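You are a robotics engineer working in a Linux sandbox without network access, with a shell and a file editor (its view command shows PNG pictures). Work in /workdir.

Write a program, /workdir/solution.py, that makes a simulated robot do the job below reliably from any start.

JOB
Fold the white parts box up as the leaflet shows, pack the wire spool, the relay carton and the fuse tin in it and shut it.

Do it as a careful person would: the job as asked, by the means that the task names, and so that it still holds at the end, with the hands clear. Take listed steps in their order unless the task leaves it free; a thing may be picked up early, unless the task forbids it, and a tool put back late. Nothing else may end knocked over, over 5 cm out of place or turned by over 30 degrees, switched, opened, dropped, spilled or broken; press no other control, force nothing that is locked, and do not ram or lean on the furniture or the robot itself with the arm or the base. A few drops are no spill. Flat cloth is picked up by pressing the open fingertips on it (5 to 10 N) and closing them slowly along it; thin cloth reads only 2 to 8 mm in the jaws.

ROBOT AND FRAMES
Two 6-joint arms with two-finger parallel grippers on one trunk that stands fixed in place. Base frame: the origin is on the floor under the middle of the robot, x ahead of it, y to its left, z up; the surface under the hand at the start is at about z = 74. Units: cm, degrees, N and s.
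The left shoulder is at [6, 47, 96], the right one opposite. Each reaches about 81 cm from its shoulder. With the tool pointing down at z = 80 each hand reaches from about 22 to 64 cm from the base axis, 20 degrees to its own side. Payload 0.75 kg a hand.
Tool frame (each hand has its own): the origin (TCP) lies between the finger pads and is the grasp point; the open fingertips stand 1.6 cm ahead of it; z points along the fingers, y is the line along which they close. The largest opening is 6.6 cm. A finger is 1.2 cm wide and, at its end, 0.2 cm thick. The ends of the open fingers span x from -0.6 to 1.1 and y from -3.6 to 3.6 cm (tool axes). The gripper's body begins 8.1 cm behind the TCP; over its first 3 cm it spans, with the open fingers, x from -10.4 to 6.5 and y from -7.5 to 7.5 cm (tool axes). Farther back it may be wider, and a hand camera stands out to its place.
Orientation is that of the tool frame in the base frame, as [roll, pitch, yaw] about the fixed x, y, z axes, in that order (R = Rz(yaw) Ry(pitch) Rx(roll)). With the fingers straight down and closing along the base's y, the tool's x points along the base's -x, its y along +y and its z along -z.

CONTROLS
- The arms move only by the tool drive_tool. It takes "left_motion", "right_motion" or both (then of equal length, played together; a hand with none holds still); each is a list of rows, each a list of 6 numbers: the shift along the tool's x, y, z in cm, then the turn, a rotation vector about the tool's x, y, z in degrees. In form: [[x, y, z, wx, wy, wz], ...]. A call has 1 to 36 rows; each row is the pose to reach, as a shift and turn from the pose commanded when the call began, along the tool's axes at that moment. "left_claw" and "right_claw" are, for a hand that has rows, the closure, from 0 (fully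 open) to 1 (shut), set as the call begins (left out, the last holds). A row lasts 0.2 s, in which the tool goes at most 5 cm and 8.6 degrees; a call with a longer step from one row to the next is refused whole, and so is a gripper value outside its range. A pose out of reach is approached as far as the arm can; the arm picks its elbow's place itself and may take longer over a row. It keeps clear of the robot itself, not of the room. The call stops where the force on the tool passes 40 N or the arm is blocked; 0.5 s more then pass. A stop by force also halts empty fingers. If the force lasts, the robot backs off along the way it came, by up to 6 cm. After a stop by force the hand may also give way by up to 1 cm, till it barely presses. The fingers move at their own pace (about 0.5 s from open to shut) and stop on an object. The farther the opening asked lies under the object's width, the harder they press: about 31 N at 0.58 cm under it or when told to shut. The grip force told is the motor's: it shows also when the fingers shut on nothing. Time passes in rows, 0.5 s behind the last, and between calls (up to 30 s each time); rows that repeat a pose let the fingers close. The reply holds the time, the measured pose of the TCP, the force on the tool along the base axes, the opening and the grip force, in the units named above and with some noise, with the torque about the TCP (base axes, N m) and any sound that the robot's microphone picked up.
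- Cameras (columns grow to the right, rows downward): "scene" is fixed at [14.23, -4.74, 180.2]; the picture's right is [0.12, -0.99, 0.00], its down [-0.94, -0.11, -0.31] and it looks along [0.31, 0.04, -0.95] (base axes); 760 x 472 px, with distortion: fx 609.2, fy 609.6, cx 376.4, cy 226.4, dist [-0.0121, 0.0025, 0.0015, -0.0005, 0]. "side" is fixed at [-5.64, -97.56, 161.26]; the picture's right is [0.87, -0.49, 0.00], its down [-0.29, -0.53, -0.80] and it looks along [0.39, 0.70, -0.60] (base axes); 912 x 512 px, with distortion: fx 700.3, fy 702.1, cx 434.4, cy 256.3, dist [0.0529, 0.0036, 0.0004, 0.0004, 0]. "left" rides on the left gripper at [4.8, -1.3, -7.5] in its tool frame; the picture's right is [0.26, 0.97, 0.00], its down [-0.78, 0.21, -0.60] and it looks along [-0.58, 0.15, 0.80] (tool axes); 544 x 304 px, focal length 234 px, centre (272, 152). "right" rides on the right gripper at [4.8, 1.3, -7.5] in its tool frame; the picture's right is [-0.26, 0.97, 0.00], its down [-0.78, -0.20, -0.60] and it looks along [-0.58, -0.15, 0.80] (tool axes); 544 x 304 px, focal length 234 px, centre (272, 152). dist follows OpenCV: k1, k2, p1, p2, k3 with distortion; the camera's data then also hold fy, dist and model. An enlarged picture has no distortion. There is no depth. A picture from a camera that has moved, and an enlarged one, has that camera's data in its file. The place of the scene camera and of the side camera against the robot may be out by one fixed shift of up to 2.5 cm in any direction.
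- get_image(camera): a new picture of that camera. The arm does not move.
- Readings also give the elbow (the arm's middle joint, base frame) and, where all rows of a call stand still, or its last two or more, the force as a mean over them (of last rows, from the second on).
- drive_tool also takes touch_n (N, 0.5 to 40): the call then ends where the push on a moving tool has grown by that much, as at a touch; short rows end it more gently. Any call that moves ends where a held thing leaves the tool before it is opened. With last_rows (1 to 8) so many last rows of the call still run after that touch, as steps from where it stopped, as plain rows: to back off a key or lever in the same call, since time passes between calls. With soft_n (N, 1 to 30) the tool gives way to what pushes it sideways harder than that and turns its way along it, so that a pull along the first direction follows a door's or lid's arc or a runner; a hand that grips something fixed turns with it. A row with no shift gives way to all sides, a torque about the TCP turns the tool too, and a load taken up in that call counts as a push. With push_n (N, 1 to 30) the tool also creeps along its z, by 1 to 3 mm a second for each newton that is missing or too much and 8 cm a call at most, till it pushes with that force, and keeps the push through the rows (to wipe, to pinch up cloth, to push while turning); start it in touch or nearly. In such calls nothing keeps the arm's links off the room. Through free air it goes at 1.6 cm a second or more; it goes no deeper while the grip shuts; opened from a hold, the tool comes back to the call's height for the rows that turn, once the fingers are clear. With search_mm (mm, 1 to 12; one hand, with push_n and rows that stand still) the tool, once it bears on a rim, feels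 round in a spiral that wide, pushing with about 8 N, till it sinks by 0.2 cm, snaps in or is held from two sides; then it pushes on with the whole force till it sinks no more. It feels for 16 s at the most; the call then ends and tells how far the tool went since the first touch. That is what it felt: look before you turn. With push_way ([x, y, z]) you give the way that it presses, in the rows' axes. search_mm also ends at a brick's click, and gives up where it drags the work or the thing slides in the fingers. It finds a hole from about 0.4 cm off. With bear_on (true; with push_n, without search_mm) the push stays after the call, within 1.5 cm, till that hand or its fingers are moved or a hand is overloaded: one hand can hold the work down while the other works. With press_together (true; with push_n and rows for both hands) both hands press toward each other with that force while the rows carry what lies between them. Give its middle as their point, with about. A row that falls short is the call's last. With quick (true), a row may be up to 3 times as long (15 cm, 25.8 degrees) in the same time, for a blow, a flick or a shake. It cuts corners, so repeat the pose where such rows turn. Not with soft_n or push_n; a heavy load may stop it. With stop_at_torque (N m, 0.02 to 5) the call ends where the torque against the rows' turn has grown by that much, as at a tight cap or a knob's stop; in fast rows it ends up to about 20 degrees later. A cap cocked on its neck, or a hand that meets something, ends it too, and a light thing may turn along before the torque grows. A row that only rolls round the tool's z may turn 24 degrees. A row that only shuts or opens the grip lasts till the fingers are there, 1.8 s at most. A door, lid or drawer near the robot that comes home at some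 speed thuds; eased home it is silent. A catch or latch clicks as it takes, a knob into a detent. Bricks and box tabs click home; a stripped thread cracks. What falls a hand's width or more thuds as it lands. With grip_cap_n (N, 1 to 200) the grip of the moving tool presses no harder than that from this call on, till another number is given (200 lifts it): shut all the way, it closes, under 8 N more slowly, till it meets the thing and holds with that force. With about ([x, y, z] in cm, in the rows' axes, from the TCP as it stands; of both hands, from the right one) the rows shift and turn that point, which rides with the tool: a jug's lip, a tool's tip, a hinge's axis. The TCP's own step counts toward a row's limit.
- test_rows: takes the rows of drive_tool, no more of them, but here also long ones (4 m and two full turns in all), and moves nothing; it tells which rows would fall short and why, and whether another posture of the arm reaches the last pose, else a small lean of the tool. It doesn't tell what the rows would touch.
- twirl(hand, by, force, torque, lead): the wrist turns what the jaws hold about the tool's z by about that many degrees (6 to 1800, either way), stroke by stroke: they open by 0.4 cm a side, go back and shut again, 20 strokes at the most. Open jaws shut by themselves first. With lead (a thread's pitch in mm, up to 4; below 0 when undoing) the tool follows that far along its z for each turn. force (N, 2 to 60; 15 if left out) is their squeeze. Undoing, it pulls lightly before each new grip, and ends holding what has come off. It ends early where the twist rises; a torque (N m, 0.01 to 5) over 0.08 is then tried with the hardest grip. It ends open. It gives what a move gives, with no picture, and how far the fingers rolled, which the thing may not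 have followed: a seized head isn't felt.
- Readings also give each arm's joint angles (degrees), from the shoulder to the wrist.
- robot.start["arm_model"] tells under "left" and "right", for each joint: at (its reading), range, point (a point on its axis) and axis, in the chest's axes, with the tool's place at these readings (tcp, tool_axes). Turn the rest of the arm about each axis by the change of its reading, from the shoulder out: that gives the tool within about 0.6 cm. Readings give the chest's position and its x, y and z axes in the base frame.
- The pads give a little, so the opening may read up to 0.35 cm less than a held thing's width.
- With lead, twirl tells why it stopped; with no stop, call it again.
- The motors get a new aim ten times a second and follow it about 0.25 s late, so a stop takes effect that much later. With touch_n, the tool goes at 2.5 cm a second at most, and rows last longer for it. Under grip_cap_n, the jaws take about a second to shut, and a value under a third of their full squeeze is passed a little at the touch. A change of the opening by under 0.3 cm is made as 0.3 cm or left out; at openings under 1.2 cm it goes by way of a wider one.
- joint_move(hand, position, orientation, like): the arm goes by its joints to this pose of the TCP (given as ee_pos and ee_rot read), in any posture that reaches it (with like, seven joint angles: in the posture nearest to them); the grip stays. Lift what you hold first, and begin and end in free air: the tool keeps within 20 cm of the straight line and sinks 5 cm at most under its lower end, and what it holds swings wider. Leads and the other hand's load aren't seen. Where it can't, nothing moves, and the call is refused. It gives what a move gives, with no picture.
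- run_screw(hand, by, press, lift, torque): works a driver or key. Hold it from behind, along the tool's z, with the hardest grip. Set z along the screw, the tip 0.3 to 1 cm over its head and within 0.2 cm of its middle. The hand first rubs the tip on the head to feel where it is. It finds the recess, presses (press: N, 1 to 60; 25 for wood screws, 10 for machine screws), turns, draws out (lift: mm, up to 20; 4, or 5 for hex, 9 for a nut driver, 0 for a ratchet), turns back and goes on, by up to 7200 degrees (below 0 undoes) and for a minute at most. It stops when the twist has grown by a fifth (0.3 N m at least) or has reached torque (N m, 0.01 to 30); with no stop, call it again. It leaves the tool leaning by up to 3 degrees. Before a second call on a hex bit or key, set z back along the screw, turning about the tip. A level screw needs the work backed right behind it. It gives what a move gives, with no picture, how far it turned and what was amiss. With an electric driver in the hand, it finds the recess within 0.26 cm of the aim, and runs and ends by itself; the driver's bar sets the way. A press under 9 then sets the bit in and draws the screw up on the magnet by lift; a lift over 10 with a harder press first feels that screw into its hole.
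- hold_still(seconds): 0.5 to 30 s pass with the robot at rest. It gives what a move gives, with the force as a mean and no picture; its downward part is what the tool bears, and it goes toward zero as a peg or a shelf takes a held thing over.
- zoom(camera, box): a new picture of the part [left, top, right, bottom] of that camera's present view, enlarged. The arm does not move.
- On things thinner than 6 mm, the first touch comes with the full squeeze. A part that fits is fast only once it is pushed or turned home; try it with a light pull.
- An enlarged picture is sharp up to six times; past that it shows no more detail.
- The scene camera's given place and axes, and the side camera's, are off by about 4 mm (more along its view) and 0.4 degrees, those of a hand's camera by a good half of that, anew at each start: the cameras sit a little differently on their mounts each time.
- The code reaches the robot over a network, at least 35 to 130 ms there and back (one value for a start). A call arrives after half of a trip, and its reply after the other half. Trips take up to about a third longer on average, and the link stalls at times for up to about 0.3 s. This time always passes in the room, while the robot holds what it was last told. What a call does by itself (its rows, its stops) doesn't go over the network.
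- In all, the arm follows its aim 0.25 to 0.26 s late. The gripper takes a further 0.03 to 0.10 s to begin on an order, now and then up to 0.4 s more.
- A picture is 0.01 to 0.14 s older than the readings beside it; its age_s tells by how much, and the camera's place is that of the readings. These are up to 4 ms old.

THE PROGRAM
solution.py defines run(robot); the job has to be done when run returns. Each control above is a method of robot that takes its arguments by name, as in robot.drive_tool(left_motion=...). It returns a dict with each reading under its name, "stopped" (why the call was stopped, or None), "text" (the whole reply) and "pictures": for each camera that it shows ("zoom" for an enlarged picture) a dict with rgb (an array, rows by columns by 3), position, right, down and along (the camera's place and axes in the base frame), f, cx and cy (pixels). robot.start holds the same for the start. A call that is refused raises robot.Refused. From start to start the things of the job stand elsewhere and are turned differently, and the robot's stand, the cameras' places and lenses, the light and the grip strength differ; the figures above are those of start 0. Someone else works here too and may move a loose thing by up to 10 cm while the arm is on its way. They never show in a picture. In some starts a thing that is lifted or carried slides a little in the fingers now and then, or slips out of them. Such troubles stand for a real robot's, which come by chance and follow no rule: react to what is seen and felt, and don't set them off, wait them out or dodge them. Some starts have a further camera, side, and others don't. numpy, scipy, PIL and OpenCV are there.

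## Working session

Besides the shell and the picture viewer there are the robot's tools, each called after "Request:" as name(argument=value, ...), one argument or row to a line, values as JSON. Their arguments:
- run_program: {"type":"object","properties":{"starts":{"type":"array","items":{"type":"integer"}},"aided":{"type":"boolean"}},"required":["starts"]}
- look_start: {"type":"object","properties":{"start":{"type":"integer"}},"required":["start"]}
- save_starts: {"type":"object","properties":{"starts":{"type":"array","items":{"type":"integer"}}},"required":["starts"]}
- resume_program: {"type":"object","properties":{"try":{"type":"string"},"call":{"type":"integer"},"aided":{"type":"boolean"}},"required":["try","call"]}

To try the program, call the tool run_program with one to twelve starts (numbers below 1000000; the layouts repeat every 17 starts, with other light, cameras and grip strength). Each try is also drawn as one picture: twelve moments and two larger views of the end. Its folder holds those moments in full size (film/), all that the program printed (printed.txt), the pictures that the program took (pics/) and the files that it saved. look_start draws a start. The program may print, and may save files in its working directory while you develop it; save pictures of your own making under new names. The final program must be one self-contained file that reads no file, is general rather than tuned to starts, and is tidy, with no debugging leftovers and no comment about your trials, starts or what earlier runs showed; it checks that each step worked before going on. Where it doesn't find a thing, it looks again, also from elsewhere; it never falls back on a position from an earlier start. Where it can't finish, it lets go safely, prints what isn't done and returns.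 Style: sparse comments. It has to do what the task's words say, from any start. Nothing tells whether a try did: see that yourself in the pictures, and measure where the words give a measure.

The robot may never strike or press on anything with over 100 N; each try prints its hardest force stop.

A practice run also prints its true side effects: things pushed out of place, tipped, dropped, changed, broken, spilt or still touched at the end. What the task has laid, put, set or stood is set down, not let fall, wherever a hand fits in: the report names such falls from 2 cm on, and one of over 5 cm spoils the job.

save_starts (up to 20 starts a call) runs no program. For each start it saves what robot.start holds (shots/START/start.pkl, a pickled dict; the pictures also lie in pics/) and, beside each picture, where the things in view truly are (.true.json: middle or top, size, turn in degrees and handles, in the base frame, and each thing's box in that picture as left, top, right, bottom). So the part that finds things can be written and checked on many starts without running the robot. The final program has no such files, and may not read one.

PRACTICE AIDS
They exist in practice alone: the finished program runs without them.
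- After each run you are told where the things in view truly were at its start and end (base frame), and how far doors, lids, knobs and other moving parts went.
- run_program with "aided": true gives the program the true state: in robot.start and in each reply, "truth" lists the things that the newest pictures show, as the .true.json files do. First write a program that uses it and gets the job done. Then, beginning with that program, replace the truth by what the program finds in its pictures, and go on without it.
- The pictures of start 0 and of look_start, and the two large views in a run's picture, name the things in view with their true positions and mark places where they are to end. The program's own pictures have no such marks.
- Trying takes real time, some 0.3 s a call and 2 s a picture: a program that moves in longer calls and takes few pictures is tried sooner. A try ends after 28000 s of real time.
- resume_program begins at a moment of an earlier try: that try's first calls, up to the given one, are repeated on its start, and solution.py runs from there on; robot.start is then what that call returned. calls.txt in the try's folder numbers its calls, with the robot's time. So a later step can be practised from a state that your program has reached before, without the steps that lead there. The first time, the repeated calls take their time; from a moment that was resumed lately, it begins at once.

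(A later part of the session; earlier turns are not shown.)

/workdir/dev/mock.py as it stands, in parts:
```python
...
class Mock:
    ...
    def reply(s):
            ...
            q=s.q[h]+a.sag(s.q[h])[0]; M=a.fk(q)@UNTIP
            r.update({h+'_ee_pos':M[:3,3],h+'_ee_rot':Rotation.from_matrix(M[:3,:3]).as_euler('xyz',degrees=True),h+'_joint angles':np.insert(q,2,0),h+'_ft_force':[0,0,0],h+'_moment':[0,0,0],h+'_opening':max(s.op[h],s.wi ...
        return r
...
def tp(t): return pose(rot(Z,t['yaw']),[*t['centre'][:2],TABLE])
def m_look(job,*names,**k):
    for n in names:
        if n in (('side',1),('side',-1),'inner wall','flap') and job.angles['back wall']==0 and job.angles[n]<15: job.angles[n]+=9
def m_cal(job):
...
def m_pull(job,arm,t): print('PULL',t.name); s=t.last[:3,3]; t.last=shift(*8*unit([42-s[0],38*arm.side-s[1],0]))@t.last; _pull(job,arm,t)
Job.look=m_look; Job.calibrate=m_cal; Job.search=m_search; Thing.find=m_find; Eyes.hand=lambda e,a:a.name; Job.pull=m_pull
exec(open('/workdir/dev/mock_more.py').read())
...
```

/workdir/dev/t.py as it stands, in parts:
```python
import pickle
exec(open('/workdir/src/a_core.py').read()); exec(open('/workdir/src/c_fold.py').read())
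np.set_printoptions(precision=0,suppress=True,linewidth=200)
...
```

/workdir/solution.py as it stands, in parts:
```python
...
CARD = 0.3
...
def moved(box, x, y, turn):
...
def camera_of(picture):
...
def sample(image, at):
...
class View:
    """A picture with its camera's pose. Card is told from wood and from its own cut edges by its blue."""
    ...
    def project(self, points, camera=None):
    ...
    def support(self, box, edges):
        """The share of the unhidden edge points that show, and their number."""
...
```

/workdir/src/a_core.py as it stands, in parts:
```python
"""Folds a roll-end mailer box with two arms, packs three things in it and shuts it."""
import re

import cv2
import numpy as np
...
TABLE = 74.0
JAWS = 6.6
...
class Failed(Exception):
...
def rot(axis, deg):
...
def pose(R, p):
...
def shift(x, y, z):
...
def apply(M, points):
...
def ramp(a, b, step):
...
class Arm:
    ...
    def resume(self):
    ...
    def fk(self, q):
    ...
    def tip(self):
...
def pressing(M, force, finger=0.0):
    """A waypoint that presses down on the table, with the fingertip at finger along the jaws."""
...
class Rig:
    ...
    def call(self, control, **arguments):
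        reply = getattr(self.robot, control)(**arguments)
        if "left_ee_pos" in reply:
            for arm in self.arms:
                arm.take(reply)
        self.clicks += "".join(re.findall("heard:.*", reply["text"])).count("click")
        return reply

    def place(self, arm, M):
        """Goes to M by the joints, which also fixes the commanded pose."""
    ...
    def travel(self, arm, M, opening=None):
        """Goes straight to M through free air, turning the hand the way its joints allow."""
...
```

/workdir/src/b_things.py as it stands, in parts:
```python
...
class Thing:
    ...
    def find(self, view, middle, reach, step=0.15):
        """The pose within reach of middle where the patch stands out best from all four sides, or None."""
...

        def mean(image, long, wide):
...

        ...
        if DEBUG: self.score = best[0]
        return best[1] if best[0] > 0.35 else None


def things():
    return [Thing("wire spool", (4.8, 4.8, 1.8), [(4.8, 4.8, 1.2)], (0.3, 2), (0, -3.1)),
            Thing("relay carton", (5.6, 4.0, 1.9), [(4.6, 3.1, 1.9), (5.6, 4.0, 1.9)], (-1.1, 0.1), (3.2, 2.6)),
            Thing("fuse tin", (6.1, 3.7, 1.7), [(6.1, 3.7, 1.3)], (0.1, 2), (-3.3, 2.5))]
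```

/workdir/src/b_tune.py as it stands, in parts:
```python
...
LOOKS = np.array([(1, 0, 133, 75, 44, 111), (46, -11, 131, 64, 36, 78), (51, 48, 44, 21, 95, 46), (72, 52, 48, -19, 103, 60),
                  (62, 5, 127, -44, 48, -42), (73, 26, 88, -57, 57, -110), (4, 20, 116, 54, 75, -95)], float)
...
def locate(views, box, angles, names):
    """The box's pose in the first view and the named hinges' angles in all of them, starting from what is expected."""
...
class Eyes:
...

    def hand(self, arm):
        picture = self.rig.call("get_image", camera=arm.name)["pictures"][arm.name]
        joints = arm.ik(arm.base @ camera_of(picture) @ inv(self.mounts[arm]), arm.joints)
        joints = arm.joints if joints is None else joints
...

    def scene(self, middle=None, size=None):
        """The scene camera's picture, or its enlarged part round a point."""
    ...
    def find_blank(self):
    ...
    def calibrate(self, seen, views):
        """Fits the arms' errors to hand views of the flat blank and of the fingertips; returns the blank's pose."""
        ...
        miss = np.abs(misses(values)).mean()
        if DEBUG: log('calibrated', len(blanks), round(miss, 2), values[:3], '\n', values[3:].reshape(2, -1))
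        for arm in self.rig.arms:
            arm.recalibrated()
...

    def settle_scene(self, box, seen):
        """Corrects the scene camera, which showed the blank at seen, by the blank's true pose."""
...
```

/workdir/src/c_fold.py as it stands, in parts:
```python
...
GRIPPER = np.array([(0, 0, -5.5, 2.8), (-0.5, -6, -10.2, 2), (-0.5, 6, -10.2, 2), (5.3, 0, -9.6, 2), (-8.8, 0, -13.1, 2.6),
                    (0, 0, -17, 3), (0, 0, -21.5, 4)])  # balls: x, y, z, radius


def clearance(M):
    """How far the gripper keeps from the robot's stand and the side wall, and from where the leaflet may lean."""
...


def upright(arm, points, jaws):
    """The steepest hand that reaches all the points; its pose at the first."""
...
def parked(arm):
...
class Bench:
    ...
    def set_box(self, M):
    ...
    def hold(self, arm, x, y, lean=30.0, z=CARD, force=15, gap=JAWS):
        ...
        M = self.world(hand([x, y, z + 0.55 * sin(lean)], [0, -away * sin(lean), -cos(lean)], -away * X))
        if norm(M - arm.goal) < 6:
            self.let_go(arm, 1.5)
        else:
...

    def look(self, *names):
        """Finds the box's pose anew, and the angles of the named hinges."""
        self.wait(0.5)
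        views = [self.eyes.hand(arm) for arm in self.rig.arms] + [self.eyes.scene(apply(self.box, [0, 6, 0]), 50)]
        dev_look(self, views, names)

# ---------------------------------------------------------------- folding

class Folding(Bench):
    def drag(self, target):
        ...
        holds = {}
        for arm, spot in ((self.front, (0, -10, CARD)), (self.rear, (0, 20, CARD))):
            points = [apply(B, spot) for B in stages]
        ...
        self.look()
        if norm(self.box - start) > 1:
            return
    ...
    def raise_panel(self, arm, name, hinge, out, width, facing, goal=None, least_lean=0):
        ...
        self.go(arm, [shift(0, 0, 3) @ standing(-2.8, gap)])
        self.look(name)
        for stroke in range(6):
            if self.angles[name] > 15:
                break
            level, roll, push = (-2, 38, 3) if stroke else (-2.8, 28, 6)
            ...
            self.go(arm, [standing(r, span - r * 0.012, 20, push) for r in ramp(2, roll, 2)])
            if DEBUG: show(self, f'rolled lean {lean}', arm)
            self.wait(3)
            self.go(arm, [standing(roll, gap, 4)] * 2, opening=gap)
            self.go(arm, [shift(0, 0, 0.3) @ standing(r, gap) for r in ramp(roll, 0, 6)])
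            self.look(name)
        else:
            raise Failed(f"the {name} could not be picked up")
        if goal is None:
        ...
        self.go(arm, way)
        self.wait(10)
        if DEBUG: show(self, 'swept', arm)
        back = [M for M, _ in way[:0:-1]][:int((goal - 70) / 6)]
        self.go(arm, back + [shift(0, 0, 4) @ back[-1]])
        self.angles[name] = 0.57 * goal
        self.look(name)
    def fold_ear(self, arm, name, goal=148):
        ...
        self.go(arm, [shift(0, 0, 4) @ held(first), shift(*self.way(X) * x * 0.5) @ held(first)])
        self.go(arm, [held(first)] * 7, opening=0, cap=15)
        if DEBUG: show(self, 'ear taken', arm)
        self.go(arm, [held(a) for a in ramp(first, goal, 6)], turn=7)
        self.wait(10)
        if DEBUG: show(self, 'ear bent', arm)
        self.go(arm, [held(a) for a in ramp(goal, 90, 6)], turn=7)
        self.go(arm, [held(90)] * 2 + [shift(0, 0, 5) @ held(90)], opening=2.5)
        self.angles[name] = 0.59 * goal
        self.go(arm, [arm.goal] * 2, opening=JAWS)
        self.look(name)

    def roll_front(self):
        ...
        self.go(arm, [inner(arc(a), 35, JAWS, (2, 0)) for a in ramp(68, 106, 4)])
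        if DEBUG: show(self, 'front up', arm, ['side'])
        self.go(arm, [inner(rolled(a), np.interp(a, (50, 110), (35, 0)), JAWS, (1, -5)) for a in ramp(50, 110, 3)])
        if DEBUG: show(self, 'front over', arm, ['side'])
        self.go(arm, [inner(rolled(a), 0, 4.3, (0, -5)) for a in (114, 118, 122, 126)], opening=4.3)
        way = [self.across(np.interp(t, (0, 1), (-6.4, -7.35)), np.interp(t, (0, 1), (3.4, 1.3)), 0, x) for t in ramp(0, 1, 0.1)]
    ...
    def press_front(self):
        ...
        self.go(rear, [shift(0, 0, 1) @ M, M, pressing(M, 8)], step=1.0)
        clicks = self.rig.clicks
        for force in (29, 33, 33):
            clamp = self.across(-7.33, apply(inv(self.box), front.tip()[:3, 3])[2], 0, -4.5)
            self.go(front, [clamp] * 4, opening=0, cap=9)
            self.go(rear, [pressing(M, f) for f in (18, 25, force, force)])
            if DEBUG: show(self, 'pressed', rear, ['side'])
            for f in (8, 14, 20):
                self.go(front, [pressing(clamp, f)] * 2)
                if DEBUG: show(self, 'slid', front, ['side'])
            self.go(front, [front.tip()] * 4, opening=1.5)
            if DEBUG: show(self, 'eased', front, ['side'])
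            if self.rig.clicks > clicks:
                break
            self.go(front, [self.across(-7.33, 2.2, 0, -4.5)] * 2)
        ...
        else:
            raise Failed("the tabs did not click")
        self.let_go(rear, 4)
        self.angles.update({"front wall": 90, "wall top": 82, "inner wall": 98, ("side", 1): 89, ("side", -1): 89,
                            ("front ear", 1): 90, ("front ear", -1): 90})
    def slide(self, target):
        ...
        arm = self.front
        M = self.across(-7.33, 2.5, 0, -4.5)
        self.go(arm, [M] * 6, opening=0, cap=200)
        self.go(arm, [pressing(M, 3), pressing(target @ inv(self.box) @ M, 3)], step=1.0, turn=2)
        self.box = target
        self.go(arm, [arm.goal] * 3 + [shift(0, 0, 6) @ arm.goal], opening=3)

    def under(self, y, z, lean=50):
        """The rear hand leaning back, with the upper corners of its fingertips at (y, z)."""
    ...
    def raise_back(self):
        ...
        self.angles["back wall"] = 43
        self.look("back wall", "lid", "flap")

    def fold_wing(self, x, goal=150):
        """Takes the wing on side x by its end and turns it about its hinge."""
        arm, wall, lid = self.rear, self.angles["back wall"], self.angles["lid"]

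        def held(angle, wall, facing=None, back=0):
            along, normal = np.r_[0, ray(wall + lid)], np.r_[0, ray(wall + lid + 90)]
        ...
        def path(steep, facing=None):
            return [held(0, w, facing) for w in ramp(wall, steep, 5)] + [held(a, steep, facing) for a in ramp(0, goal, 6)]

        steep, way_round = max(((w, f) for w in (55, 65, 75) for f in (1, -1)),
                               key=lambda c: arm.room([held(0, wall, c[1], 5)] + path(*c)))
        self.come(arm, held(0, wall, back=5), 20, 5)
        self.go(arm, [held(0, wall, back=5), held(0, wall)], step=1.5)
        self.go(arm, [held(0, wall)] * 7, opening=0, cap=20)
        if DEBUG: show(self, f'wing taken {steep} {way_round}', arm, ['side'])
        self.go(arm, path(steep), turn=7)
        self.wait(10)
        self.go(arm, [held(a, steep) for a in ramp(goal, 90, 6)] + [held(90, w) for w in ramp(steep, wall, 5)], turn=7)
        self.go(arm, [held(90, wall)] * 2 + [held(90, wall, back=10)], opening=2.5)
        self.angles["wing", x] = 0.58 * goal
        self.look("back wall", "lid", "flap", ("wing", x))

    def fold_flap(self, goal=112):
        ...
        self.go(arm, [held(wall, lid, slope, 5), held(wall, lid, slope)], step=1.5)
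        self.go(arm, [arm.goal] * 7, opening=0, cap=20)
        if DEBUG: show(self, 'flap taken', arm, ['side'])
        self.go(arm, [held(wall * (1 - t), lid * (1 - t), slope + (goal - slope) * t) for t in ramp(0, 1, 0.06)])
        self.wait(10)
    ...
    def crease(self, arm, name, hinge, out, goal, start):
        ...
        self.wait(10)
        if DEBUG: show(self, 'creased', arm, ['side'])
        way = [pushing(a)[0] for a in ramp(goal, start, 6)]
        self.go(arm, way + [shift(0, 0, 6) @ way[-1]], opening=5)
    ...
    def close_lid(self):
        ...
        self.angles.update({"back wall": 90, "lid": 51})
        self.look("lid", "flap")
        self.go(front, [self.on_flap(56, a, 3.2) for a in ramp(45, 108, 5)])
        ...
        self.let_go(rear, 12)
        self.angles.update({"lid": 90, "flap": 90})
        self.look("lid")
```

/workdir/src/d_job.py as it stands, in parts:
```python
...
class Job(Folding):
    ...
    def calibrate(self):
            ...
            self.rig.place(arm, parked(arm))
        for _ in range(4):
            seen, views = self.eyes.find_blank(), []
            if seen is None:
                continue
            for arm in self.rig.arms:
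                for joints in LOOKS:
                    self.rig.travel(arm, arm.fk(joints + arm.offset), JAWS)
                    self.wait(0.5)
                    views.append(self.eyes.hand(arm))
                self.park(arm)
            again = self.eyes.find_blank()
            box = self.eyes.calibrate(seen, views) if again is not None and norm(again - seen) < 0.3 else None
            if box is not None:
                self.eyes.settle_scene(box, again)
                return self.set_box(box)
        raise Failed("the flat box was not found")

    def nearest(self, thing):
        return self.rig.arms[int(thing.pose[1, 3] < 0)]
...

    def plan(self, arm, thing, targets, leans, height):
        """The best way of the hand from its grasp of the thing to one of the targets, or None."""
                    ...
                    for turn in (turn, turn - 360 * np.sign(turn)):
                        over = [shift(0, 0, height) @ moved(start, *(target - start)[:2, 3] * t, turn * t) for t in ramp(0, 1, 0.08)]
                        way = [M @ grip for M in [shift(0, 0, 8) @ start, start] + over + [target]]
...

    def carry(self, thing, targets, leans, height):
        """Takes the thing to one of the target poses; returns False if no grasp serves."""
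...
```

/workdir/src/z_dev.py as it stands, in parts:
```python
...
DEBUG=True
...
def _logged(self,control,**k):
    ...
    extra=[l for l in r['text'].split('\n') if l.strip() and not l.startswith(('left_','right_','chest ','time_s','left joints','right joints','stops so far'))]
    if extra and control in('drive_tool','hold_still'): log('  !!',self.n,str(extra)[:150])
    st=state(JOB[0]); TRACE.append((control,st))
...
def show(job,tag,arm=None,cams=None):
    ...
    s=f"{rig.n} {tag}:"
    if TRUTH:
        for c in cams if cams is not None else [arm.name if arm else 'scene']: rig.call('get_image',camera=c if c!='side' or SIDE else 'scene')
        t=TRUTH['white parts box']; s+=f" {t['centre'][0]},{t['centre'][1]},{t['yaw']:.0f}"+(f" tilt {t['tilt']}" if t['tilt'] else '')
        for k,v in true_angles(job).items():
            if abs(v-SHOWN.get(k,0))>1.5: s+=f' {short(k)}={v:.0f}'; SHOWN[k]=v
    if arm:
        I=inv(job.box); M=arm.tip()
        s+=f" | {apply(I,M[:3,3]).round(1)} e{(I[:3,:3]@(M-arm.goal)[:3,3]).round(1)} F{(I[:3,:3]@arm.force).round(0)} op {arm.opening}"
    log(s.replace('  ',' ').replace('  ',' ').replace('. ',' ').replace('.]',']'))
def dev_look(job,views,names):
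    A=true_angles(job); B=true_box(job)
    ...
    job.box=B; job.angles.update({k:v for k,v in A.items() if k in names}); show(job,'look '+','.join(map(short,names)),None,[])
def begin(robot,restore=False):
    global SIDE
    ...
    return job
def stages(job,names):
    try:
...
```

```bash
cd /workdir; cp -r src /tmp/src_bak1; python3 - <<'E'
p='src/c_fold.py'; s=open(p).read()
def rep(a,b,n=1):
    global s
    assert s.count(a)>=1,a
    assert n==0 or s.count(a)==n,(a,s.count(a))
    s=s.replace(a,b)
rep('''        if norm(M - arm.goal) < 6:
''','''        if norm(M - arm.goal) < 1 and arm.load.any():
            return
        if norm(M - arm.goal) < 6:
''')
a=s.index('    def look(self'); b=s.index('# ---------------------------------------------------------------- folding')
s=s[:a]+'''    def off(self, box):
        """How far the box's ends lie from those of the given pose."""
        return norm(apply(self.box, ENDS) - apply(box, ENDS), axis=1).max()

    def look(self, arm=None, *names):
        """Finds the box anew and measures the named hinges, with the scene camera and that hand's."""
        views = [self.eyes.scene(apply(self.box, [0, 6, 0]), 50)] + ([self.eyes.hand(arm)] if arm else [])
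        before, (box, angles) = self.box, locate(views, self.box, self.angles, names)
        if DEBUG: box, angles = dev_look(self, views, names, box, angles)
        if box is None:
            raise Failed("the box was lost from view")
        self.box, self.angles = box, angles
        if self.off(before) > 2.5 and any(arm.load.any() for arm in self.rig.arms):
            raise Failed("the box moved under the hand")

    def expect(self, name, least):
        if self.angles[name] < least:
            raise Failed(f"the {title(name)} is folded by only {self.angles[name]:.0f} degrees")

    def feel(self, arm, name):
        if arm.opening < 0.08:
            raise Failed(f"the {title(name)} is not in the fingers")

    def pinch(self, arm, name, force):
        self.go(arm, [arm.goal] * 7, opening=0, cap=force)
        self.feel(arm, name)


'''+s[b:]
rep('''def clearance(M):''','''ENDS = np.array([(0, -10, CARD), (0, 20, CARD)])


def title(name):
    return name[0] if isinstance(name, tuple) else name


def clearance(M):''')
rep('''  # balls: x, y, z, radius


ENDS''','''  # balls: x, y, z, radius
ENDS''')
rep("for arm, spot in ((self.front, (0, -10, CARD)), (self.rear, (0, 20, CARD))):","for arm, spot in zip((self.front, self.rear), ENDS):")
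rep("if norm(self.box - start) > 1:","if self.off(start) > 1:")
rep("self.look(name)","self.look(arm, name)",0)
rep('''            if self.angles[name] > 15:
''','''            if self.angles[name] > 16:
''')
rep('''            self.go(arm, [shift(0, 0, 0.3) @ standing(r, gap) for r in ramp(roll, 0, 6)])
''','''            self.go(arm, [shift(0, 0, 0.3) @ standing(r, gap) for r in ramp(roll, 0, 6)])
            self.angles[name] += 6
''')
rep('f"the {name} could not','f"the {title(name)} could not')
rep("self.angles[name] = 0.57 * goal","self.angles[name] = 0.56 * goal")
rep("        self.go(arm, [held(first)] * 7, opening=0, cap=15)\n        if DEBUG: show(self, 'ear taken', arm)\n","        self.go(arm, [held(first)])\n        self.pinch(arm, name, 15)\n")
rep("        if DEBUG: show(self, 'ear bent', arm)\n","        self.feel(arm, name)\n")
rep("            if DEBUG: show(self, f'rolled lean {lean}', arm)\n","")
rep("        if DEBUG: show(self, 'swept', arm)\n","")
a=s.index('        clicks = self.rig.clicks'); b=s.index('        else:\n            raise Failed("the tabs')
s=s[:a]+'''        clicks = self.rig.clicks
        for force in (29, 33, 33):
            clamp = self.across(-7.33, apply(inv(self.box), front.tip()[:3, 3])[2], 0, -4.5)
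            self.go(front, [clamp] * 4, opening=0, cap=9)
            self.go(rear, [pressing(M, f) for f in (18, 25, force, force)])
            self.go(front, [pressing(clamp, f) for f in (8, 8, 14, 14, 20, 20)])
            if DEBUG: show(self, 'slid', front, ['side'])
            self.go(front, [front.tip()] * 4, opening=1.5)
            if self.rig.clicks > clicks:
                break
            self.go(rear, [pressing(M, 8)] * 2)
            self.go(front, [self.across(-7.33, 2.2, 0, -4.5)] * 2)
'''+s[b:]
rep('''"wall top": 82, "inner wall": 98''','''"wall top": 87, "inner wall": 93''')
rep('''        M = self.across(-7.33, 2.5, 0, -4.5)
        self.go(arm, [M] * 6, opening=0, cap=200)
''','''        M = self.across(-7.33, 2.5, 0, -4.5)
        self.park(self.rear)
        if norm(M - arm.goal) > 2.5:
            self.come(arm, M, 9, 3)
        self.go(arm, [M], step=1.5)
        self.pinch(arm, "front wall", 200)
''')
rep('''        self.go(arm, [arm.goal] * 3 + [shift(0, 0, 6) @ arm.goal], opening=3)
''','''        self.go(arm, [arm.goal] * 3 + [shift(0, 0, 6) @ arm.goal], opening=3)
        self.look()
''')
rep('self.look("back wall"','self.look(arm, "back wall"',0)
rep('''        self.go(arm, [held(0, wall)] * 7, opening=0, cap=20)
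        if DEBUG: show(self, f'wing taken {steep} {way_round}', arm, ['side'])
        self.go(arm, path(steep), turn=7)
        self.wait(10)
''','''        self.pinch(arm, "wing", 20)
        self.go(arm, path(steep), turn=7)
        self.wait(10)
        self.feel(arm, "wing")
''')
rep('''        arm, wall, lid = self.rear, self.angles["back wall"], self.angles["lid"]

        def held(angle, wall, facing=None, back=0):''','''        arm, wall, lid, first = self.rear, self.angles["back wall"], self.angles["lid"], self.angles["wing", x]

        def held(angle, wall, facing=None, back=0):''')
rep("[held(0, w, facing) for w in ramp(wall, steep, 5)] + [held(a, steep, facing) for a in ramp(0, goal, 6)]","[held(first, w, facing) for w in ramp(wall, steep, 5)] + [held(a, steep, facing) for a in ramp(first, goal, 6)]")
rep("((w, f) for w in (55, 65, 75) for f in (1, -1))","((w - lid, f) for w in (55, 65, 75) for f in (1, -1))")
rep("held(0, wall, c[1], 5)","held(first, wall, c[1], 5)"); rep("held(0, wall, back=5)","held(first, wall, back=5)",2); rep("held(0, wall)]","held(first, wall)]")
rep('''        self.angles["wing", x] = 0.58 * goal
''','''        self.go(arm, [arm.goal] * 2, opening=JAWS)
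        self.angles["wing", x] = 0.58 * goal
''')
rep('''        self.go(arm, [arm.goal] * 7, opening=0, cap=20)
        if DEBUG: show(self, 'flap taken', arm, ['side'])
''','''        self.pinch(arm, "flap", 20)
''')
rep('''        self.wait(10)
        self.go(arm, [held(0, 0, a) for a in ramp(goal, 75, 6)])''','''        self.wait(10)
        self.feel(arm, "flap")
        self.go(arm, [held(0, 0, a) for a in ramp(goal, 75, 6)])''')
rep("        if DEBUG: show(self, 'creased', arm, ['side'])\n","")
rep("        if DEBUG: show(self, 'front up', arm, ['side'])\n","")
rep("        if DEBUG: show(self, 'front over', arm, ['side'])\n","")
rep('''        self.go(arm, [arm.goal] * 7, opening=0, cap=20)
        self.go(arm, [held(a) for a in ramp(0, 56, 4)])
''','''        self.pinch(arm, "flap", 20)
        self.go(arm, [held(a) for a in ramp(0, 56, 4)])
''')
rep('self.look("lid", "flap")','self.look(front, "lid", "flap")')
rep('''        self.angles.update({"lid": 90, "flap": 90})
        self.look("lid")
''','''        self.angles.update({"lid": 90, "flap": 90, ("wing", 1): 90, ("wing", -1): 90})
''')
open(p,'w').write(s)

p='src/b_tune.py'; s=open(p).read()
rep('''    def hand(self, arm):
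''','''    def hand(self, arm):
        self.rig.call("hold_still", seconds=0.5)
''')
open(p,'w').write(s)

p='src/b_things.py'; s=open(p).read()
rep('''        return best[1] if best[0] > 0.35 else None
''','''        return best[1] if best[0] > 0.35 else None

    def shows(self, view, place):
        """Whether colour shows where the thing would lie at that place on the white card."""
        points = np.array([(x, y, 1) for x in ramp(-0.5, 0.5, 0.05) for y in ramp(-0.5, 0.5, 0.05)]) * self.size
        rgb = np.array([sample(view.rgb[..., k], view.project(apply(place, points))) for k in range(3)])
        return (rgb.min(0) < 0.5 * rgb.max(0)).mean() > 0.05
''')
open(p,'w').write(s)

p='src/d_job.py'; s=open(p).read()
s=s.replace("                    self.wait(0.5)\n","").replace("            self.wait(0.5)\n","")
rep("def plan(self, arm, thing, targets, leans, height):","""def over(self, M):
        \"\"\"The pose M of a thing, lifted no higher than it needs to pass.\"\"\"
        x, y, _ = apply(inv(self.box), M[:3, 3])
        gap = np.hypot(max(abs(x) - 9, 0), max(abs(y - 10) - 18, 0)) if self.angles["side", -1] > 45 else np.inf
        return pose(M[:3, :3], [*M[:2, 3], TABLE + np.interp(gap, (6, 10), (6.5, 3))])

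    def plan(self, arm, thing, targets, leans):""")
rep("over = [shift(0, 0, height) @ moved(start, *(target - start)[:2, 3] * t, turn * t) for t in ramp(0, 1, 0.08)]","over = [self.over(moved(start, *(target - start)[:2, 3] * t, turn * t)) for t in ramp(0, 1, 0.07)]")
a=s.index('    def carry(self')
s=s[:a]+'''    def approach(self, thing, targets, leans):
        """Brings a hand over the thing and sights it; returns the hand and its way, which is None if no grasp serves."""
        sighted = False
        for _ in range(5):
            if thing.pose is None:
                self.search([thing])
            arm = self.nearest(thing)
            way = self.plan(arm, thing, targets, leans)
            if way is None:
                return arm, None
            self.come(arm, way[0], 8.5, JAWS)
            if sighted:
                return arm, way
            before, thing.pose = thing.pose, thing.find(self.eyes.hand(arm), thing.pose[:3, 3], 5, 0.1)
            if DEBUG: dev_thing(self, thing, before)
            sighted = thing.pose is not None and norm((thing.pose - before)[:3, 3]) < 1.5
        raise Failed(f"the {thing.name} does not lie still")

    def carry(self, thing, targets, leans):
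        """Takes the thing to one of the target poses; returns a view of it there and its place, or None if no grasp serves."""
        arm, way = self.approach(thing, targets, leans)
        if way is None:
            return None

        def held():
            return abs(arm.opening + 0.15 - thing.size[1]) < 0.5

        def release(M):
            self.rig.carrying = False
            self.go(arm, [M] * 3, opening=thing.size[1] + 0.9, cap=200)
            self.go(arm, [shift(0, 0, 8.5) @ M], step=2.0)
            self.go(arm, [arm.goal] * 3, opening=JAWS)

        thing.pose = None
        self.go(arm, [shift(0, 0, 2.5) @ way[0], way[0]], step=1.5)
        self.go(arm, [way[0]] * 7, opening=0, cap=20)
        if DEBUG: show(self, 'grasped', arm, [])
        if not held():
            raise Failed(f"the {thing.name} was not grasped well")
        self.rig.carrying = True
        try:
            self.go(arm, way[1:-1], step=3.5)
            self.go(arm, [way[-2], shift(0, 0, 1) @ way[-1], way[-1], way[-1]], step=1.5)
        except Failed:
            self.wait(1)
            if held():
                self.come(arm, way[0])
                self.go(arm, [way[0]], step=1.5)
                release(way[0])
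            raise
        if DEBUG: show(self, 'set down', arm, [])
        if not held():
            raise Failed(f"the {thing.name} slipped")
        release(way[-1])
        return self.eyes.hand(arm), way[-1][:3, 3]

    def set_aside(self, thing):
        arm = self.nearest(thing)
        others = [other.pose[:3, 3] for other in self.things if other is not thing and other.pose is not None]
        spots = [np.array([x, y * arm.side, TABLE]) for x, y in SPARE]
        spot = max(spots, key=lambda p: min([8] + [norm(other - p) for other in others]))
        arrived = self.carry(thing, [pose(rot(Z, turn), spot) for turn in (-30, 0, 30)], (0, 10, 20, 30, 40))
        if arrived:
            thing.pose = thing.find(*arrived, 3, 0.1)
        else:
            self.pull(self.nearest(thing), thing)

    def in_the_way(self, thing):
        if thing.pose is None:
            self.search([thing])
        x, y = thing.pose[0, 3], thing.pose[1, 3] * self.rear.side
        return x < 57 and -33 < y < 42 or x < 45 and y > 0

    def clear(self):
        self.search(self.things)
        for thing in self.things:
            for _ in range(3):
                if self.in_the_way(thing):
                    self.set_aside(thing)

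    def bring(self, x, y, tolerance, means):
        target = self.station(x, y)
        for _ in range(6):
            if self.off(target) < tolerance:
                return
            means(target)
        raise Failed("the box could not be slid into place")

    def steady(self):
        """Holds the tray down at its place for the work on its back and lid."""
        self.bring(37, -3, 2.5, self.slide)
        self.hold(self.front, 0, -7.2, z=5.65, force=18, gap=3)

    def side_up(self, x):
        name = ("side", x)
        if self.angles[name] < 79:
            self.bring(*((34, 5) if x < 0 else (40.5, 4)), 1.2, self.drag)
            self.hold(self.rear, -1.5 * x, 6.5)
            self.raise_panel(self.front, name, (8.65 * x, -5), X * x, 5.35, -x, 154, 4)
            self.let_go(self.rear, 3)
            self.expect(name, 79)

    def front_ear_in(self, x):
        self.bring(40.5, 4, 3, self.drag)
        self.hold(self.rear, 0, 10)
        self.fold_ear(self.front, ("front ear", x), 148)
        self.expect(("front ear", x), 78)

    def front_wall_up(self):
        self.bring(40.5, 4, 3, self.drag)
        self.hold(self.rear, 0, 4, force=20)
        self.raise_panel(self.front, "inner wall", (0, -13.5), -Y, 5.35, 1)
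        self.roll_front()
        self.press_front()

    def back_ear_in(self, x):
        self.steady()
        self.fold_ear(self.rear, ("back ear", x), 155)
        self.expect(("back ear", x), 80)

    def back_wall_up(self):
        self.steady()
        if self.angles["back wall"] + self.angles["lid"] < 10:
            self.raise_panel(self.rear, "flap", (0, 27.26), Y, 4.6, -1)
        self.raise_back()
        self.expect("back wall", 25)

    def wing_in(self, x):
        self.steady()
        self.fold_wing(x)
        self.expect(("wing", x), 70)

    def flap_in(self):
        self.steady()
        self.fold_flap()
        self.expect("flap", 52)

    def wing_past_upright(self, x):
        self.steady()
        self.crease(self.rear, ("wing", x), (8.21 * x, 21.5), X * x, 166, 80)
        self.expect(("wing", x), 88)

    def pack(self, thing):
        for _ in range(3):
            if thing.pose is None:
                self.search([thing])
            arm = self.nearest(thing)
            self.park(self.rig.arms[arm is self.rig.arms[0]])
            self.look()
            x, y = thing.berth
            along = self.way(Y) * self.rear.side
            point = apply(self.box, [0, 0.3, CARD]) + x * np.cross(along, Z) + y * along
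            target = pose(np.column_stack([-arm.side * along, arm.side * np.cross(along, Z), Z]), point)
            arrived = self.carry(thing, [target], (20,))
            if arrived and thing.shows(arrived[0], target):
                return
            if not arrived:
                self.set_aside(thing)
        raise Failed(f"the {thing.name} is not in the box")

    def shut(self):
        if self.angles["back wall"] < 12:
            self.look()
            self.steady()
            self.lift_lid()
        self.close_lid()
        for arm in self.rig.arms:
            self.park(arm)
        self.look(None, "lid")
        self.expect("lid", 84)

    def steps(self):
        return ([("finding the box", self.calibrate), ("making room", self.clear)] +
                [("sides up", partial(self.side_up, x)) for x in (-1, 1)] +
                [("front ears in", partial(self.front_ear_in, x)) for x in (1, -1)] +
                [("front wall up and locked", self.front_wall_up)] +
                [("back ears in", partial(self.back_ear_in, x)) for x in (-1, 1)] +
                [("back wall up", self.back_wall_up)] +
                [("wings in", partial(self.wing_in, x)) for x in (-1, 1)] + [("flap in", self.flap_in)] +
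                [("wings creased", partial(self.wing_past_upright, x)) for x in (-1, 1)] +
                [(f"{thing.name} packed", partial(self.pack, thing)) for thing in self.things] +
                [("lid shut", self.shut)])

    def withdraw(self):
        """Lets go and takes both hands away, the one that holds the box last."""
        self.rig.carrying = False
        for arm in sorted(self.rig.arms, key=lambda arm: arm.load.any()):
            for back in (5, 0, 0):
                arm.resume()
                try:
                    self.go(arm, [arm.goal] * 2, opening=min(arm.opening + 1.2, JAWS), cap=200)
                    if back and arm.goal[2, 3] < TABLE + 22:
                        self.go(arm, [arm.goal @ shift(0, 0, -back)])
                    self.park(arm)
                    self.rig.place(arm, parked(arm))
                    break
                except Failed as trouble:
                    print(f"While withdrawing, {trouble}.")

    def survey(self):
        """Finds the box and all its hinges anew: with the scene camera, else from above with either hand's."""
        for arm in [None] + self.rig.arms:
            if arm:
                self.come(arm, upright(arm, [np.array([40, 8 * arm.side, TABLE + 26])], Y), 26, JAWS)
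            view = self.eyes.hand(arm) if arm else self.eyes.scene(apply(self.box, [0, 6, 0]), 60)
            box, angles = locate([view], self.box, self.angles, [name for name in self.angles if name not in ("base", "wall top")])
            if DEBUG: box, angles = dev_look(self, [view], [name for name in self.angles if name not in ("base", "wall top")], box, angles)
            if arm:
                self.park(arm)
            if box is not None:
                self.box, self.angles = box, angles
                return
        raise Failed("the box was not found again")

    def attempt(self, step):
        for left in (3, 2, 1, 0):
            try:
                return step()
            except Failed as trouble:
                if DEBUG: log('RETRY', self.rig.n, trouble)
                self.withdraw()
                if not left:
                    raise
                print(f"Trying again: {trouble}.")
                if step != self.calibrate:
                    self.survey()


def run(robot):
    job = Job(robot)
    steps = job.steps()
    for k, (_, step) in enumerate(steps):
        try:
            job.attempt(step)
        except Failed as trouble:
            print(f"Stopped: {trouble}. Not done:", ", ".join(dict.fromkeys(what for what, _ in steps[k:])))
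            return
    print("The box is folded, packed and shut.")
'''
a=s.index("        for _ in range(4):\n            seen, views"); b=s.index("    def nearest")
s=s[:a]+'''        seen, views = self.eyes.find_blank(), []
        for arm in self.rig.arms:
            for joints in LOOKS:
                self.rig.travel(arm, arm.fk(joints + arm.offset), JAWS)
                views.append(self.eyes.hand(arm))
            self.park(arm)
        again = self.eyes.find_blank()
        still = seen is not None and again is not None and norm(again - seen) < 0.3
        box = self.eyes.calibrate(seen, views) if still else None
        if box is None:
            raise Failed("the flat box was not found")
        self.eyes.settle_scene(box, again)
        self.set_box(box)

'''+s[b:]
open(p,'w').write(s)

p='src/a_core.py'; s=open(p).read()
rep("import re\n","import re\nfrom functools import partial\n")
rep('''        reply = getattr(self.robot, control)(**arguments)
''','''        try:
            reply = getattr(self.robot, control)(**arguments)
        except self.robot.Refused as refusal:
            raise Failed(f"{control} was refused: {refusal}") from None
''')
open(p,'w').write(s)

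p='src/z_dev.py'; s=open(p).read()
a=s.index('def dev_look'); b=s.index('def begin')
s=s[:a]+'''def dev_look(job,views,names,box,angles):
    rec=dict(n=job.rig.n,names=names,box=job.box,angles=dict(job.angles),cameras=[v.camera for v in views],found=box,found_angles=angles,fresh=[],true_angles={},true_box=box); LOOKED.append(rec)
    s=f"{job.rig.n}:s{locate.support[0]:.2f}"[:-2]+f"{locate.support[0]:.2f}"[-2:]+('' if locate.support[1]<1 else f'R{locate.support[1]}')
    if TRUTH:
        A=true_angles(job); B=true_box(job); rec.update(true_box=B,true_angles=true_angles(job,9999),fresh=list(A))
        err=9 if box is None else norm(apply(B,ENDS)-apply(box,ENDS),axis=1).max()
        if err>0.35: s+=f" e{err:.1f}"
        if err>0.8: s+=' BADPOSE'; box=B; angles=angles or dict(job.angles)
        for n in names:
            s+=f" {short(n)}{angles[n]:.0f}"
            if n in A and abs(A[n]-angles[n])>3: s+=f"({A[n]:.0f})"
            if n in A and abs(A[n]-angles[n])>10 and A[n]!=PREV.get(n): s+='BAD'; angles[n]=A[n]
    elif box is not None: s+=''.join(f" {short(n)}{angles[n]:.0f}" for n in names)
    print(s.replace('s0.','s'),end=' | ',file=LOG,flush=True); return box,angles
PREV={}
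def dev_thing(job,t,before):
    s=f"{job.rig.n}:{t.name[:4]} {t.score:.2f} "+('None' if t.pose is None else f"d{norm((t.pose-before)[:3,3]):.1f}")
    if t.name in TRUTH and t.pose is not None: s+=f" e{norm(t.pose[:2,3]-FIX[:2]-TRUTH[t.name]['centre'][:2]):.1f}"
    print(s,end=' | ',file=LOG,flush=True)
'''+s[b:]
a=s.index('def stages')
s=s[:a]+'''def stages(job,first=0,last=99):
    try:
        for k,(what,step) in list(enumerate(job.steps()))[first:last]:
            MARKS.append((k,job.rig.n)); print(f"\\n[{k} {what} n{job.rig.n} t{getattr(job.rig,'time',0):.0f}] ",end='',file=LOG); job.attempt(step)
            if k==0 and TRUTH: FIX[:]=(job.box-true_box(job))[:3,3]
        log('\\nDONE',job.rig.n,job.rig.time)
        if not mock():
            job.eyes.scene(apply(job.box,[0,0,3]),30)
            if SIDE:
                p=job.rig.robot.start['pictures']['side']; u,v=View(p,camera_of(p)).project(apply(job.box,[0,0,3])); job.rig.call('zoom',camera='side',box=[int(u-100),int(v-60),int(u+100),int(v+60)])
    except Failed as e: log('FAILED',e); print(e)
    except Exception: log(traceback.format_exc()); traceback.print_exc()
    finally: dump()
'''
rep('''    if extra and control in('drive_tool','hold_still'): log('  !!',self.n,str(extra)[:150])''','''    if extra and control in('drive_tool','hold_still'): print('!!',self.n,str(extra)[:130],end=' | ',file=LOG)''')
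rep('''    if TRUTH:
        for c in cams if cams is not None else [arm.name if arm else 'scene']: rig.call('get_image',camera=c if c!='side' or SIDE else 'scene')
        t=TRUTH['white parts box']; s+=f" {t['centre'][0]},{t['centre'][1]},{t['yaw']:.0f}"+(f" tilt {t['tilt']}" if t['tilt'] else '')
''','''    for c in cams if cams is not None else [arm.name if arm else 'scene']: rig.call('get_image',camera=c if c!='side' or SIDE else 'scene')
    if TRUTH and cams!=[]:
        t=TRUTH['white parts box']; s+=(f" tilt {t['tilt']}" if t['tilt']>1 else '')
''')
rep('''s+=f" | {apply(I,M[:3,3]).round(1)} e{''','''s+=f" e{''')
rep('''    log(s.replace('  ',' ').replace('  ',' ').replace('. ',' ').replace('.]',']'))''','''    print(s.replace('  ',' ').replace('  ',' ').replace('. ',' ').replace('.]',']'),end=' | ',file=LOG,flush=True)''')
open(p,'w').write(s)
p='src/b_tune.py'; s=open(p).read()
rep("""log('calibrated', len(blanks), round(miss, 2), values[:3], '\\n', values[3:].reshape(2, -1))""","""print(len(blanks), round(miss, 2), end=' ', file=LOG)""")
open(p,'w').write(s)
E
cat > dev/mk <<'E'
#!/bin/bash
# mk [first last]: builds the dev solution; with first > 0 the saved state is restored
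cd /workdir; cat src/[a-d]_*.py src/y_state.py src/z_dev.py > solution.py
echo "def run(robot): stages(begin(robot,${1:-0}>0),${1:-0},${2:-99})" >> solution.py; python3 -m py_compile solution.py
E
sed -i 's/n=int(at) if at.isdigit() else dict(marks)\[at\]/n=int(at) if at.isdigit() else dict(marks)[int(at[1:])]/' dev/at
sed -i 's/cut -c1-200/cut -c1-700/' dev/o
python3 - <<'E'
p='/workdir/dev/mock.py'; s=open(p).read()
s=s.replace("def m_look(job,*names,**k):","def m_look(job,arm=None,*names,**k):").replace("and job.angles[n]<15: job.angles[n]+=9","and 0<job.angles[n]<17: job.angles[n]+=3")
s=s.replace("h+'_opening':max(s.op[h],s.width)","h+'_opening':max(s.op[h],s.width,0.2)")
s=s.replace("Job.look=m_look;","Thing.shows=lambda t,*a:(setattr(m,'width',0),True)[1]; Job.look=m_look;")
s=s.replace("Eyes.hand=lambda e,a:a.name;","Eyes.hand=lambda e,a:a.name; Job.survey=lambda j:print('SURVEY');")
open(p,'w').write(s)
E
echo 'STATE=[]' > src/y_state.py; dev/mk; python3 dev/mock.py 0 1 2 3 4 5 6 7 8 & python3 dev/mock.py 9 10 11 12 13 14 15 16; wait
```

```text
9 calls 294 time 915 {}
10 calls 294 time 911 {}
11 calls 284 time 886 {}
12 calls 303 time 938 {}
13 calls 305 time 958 {'table:back_wall_up/raise_back': 0}
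14 calls 295 time 915 {}
15 calls 295 time 912 {}
16 calls 293 time 918 {'table:back_wall_up/raise_back': 0}
0 calls 285 time 894 {}
1 calls 296 time 927 {'table:back_wall_up/raise_back': 0}
2 calls 293 time 908 {'leaflet:pack/set_aside/carry/approach/come': -1.2, 'leaflet:pack/set_aside/carry': -3.4}
3 calls 304 time 946 {}
4 calls 303 time 939 {}
5 calls 294 time 918 {'leaflet:pack/set_aside/carry/approach/come': -3.9, 'leaflet:pack/set_aside/carry': -6.1}
6 calls 304 time 951 {'table:back_wall_up/raise_back': 0}
7 calls 285 time 888 {'table:back_wall_up/raise_back': 0, 'leaflet:pack/set_aside/carry/approach/come': -1.6, 'leaflet:pack/set_aside/carry': -3.8}
8 calls 295 time 915 {}
```

```bash
cd /workdir; grep -c "RETRY\|FAILED" /tmp/mock0/out.txt /tmp/mock9/out.txt; grep -c DONE /tmp/mock0/out.txt /tmp/mock9/out.txt
```

```text
/tmp/mock0/out.txt:0
/tmp/mock9/out.txt:0
/tmp/mock0/out.txt:9
/tmp/mock9/out.txt:8
```

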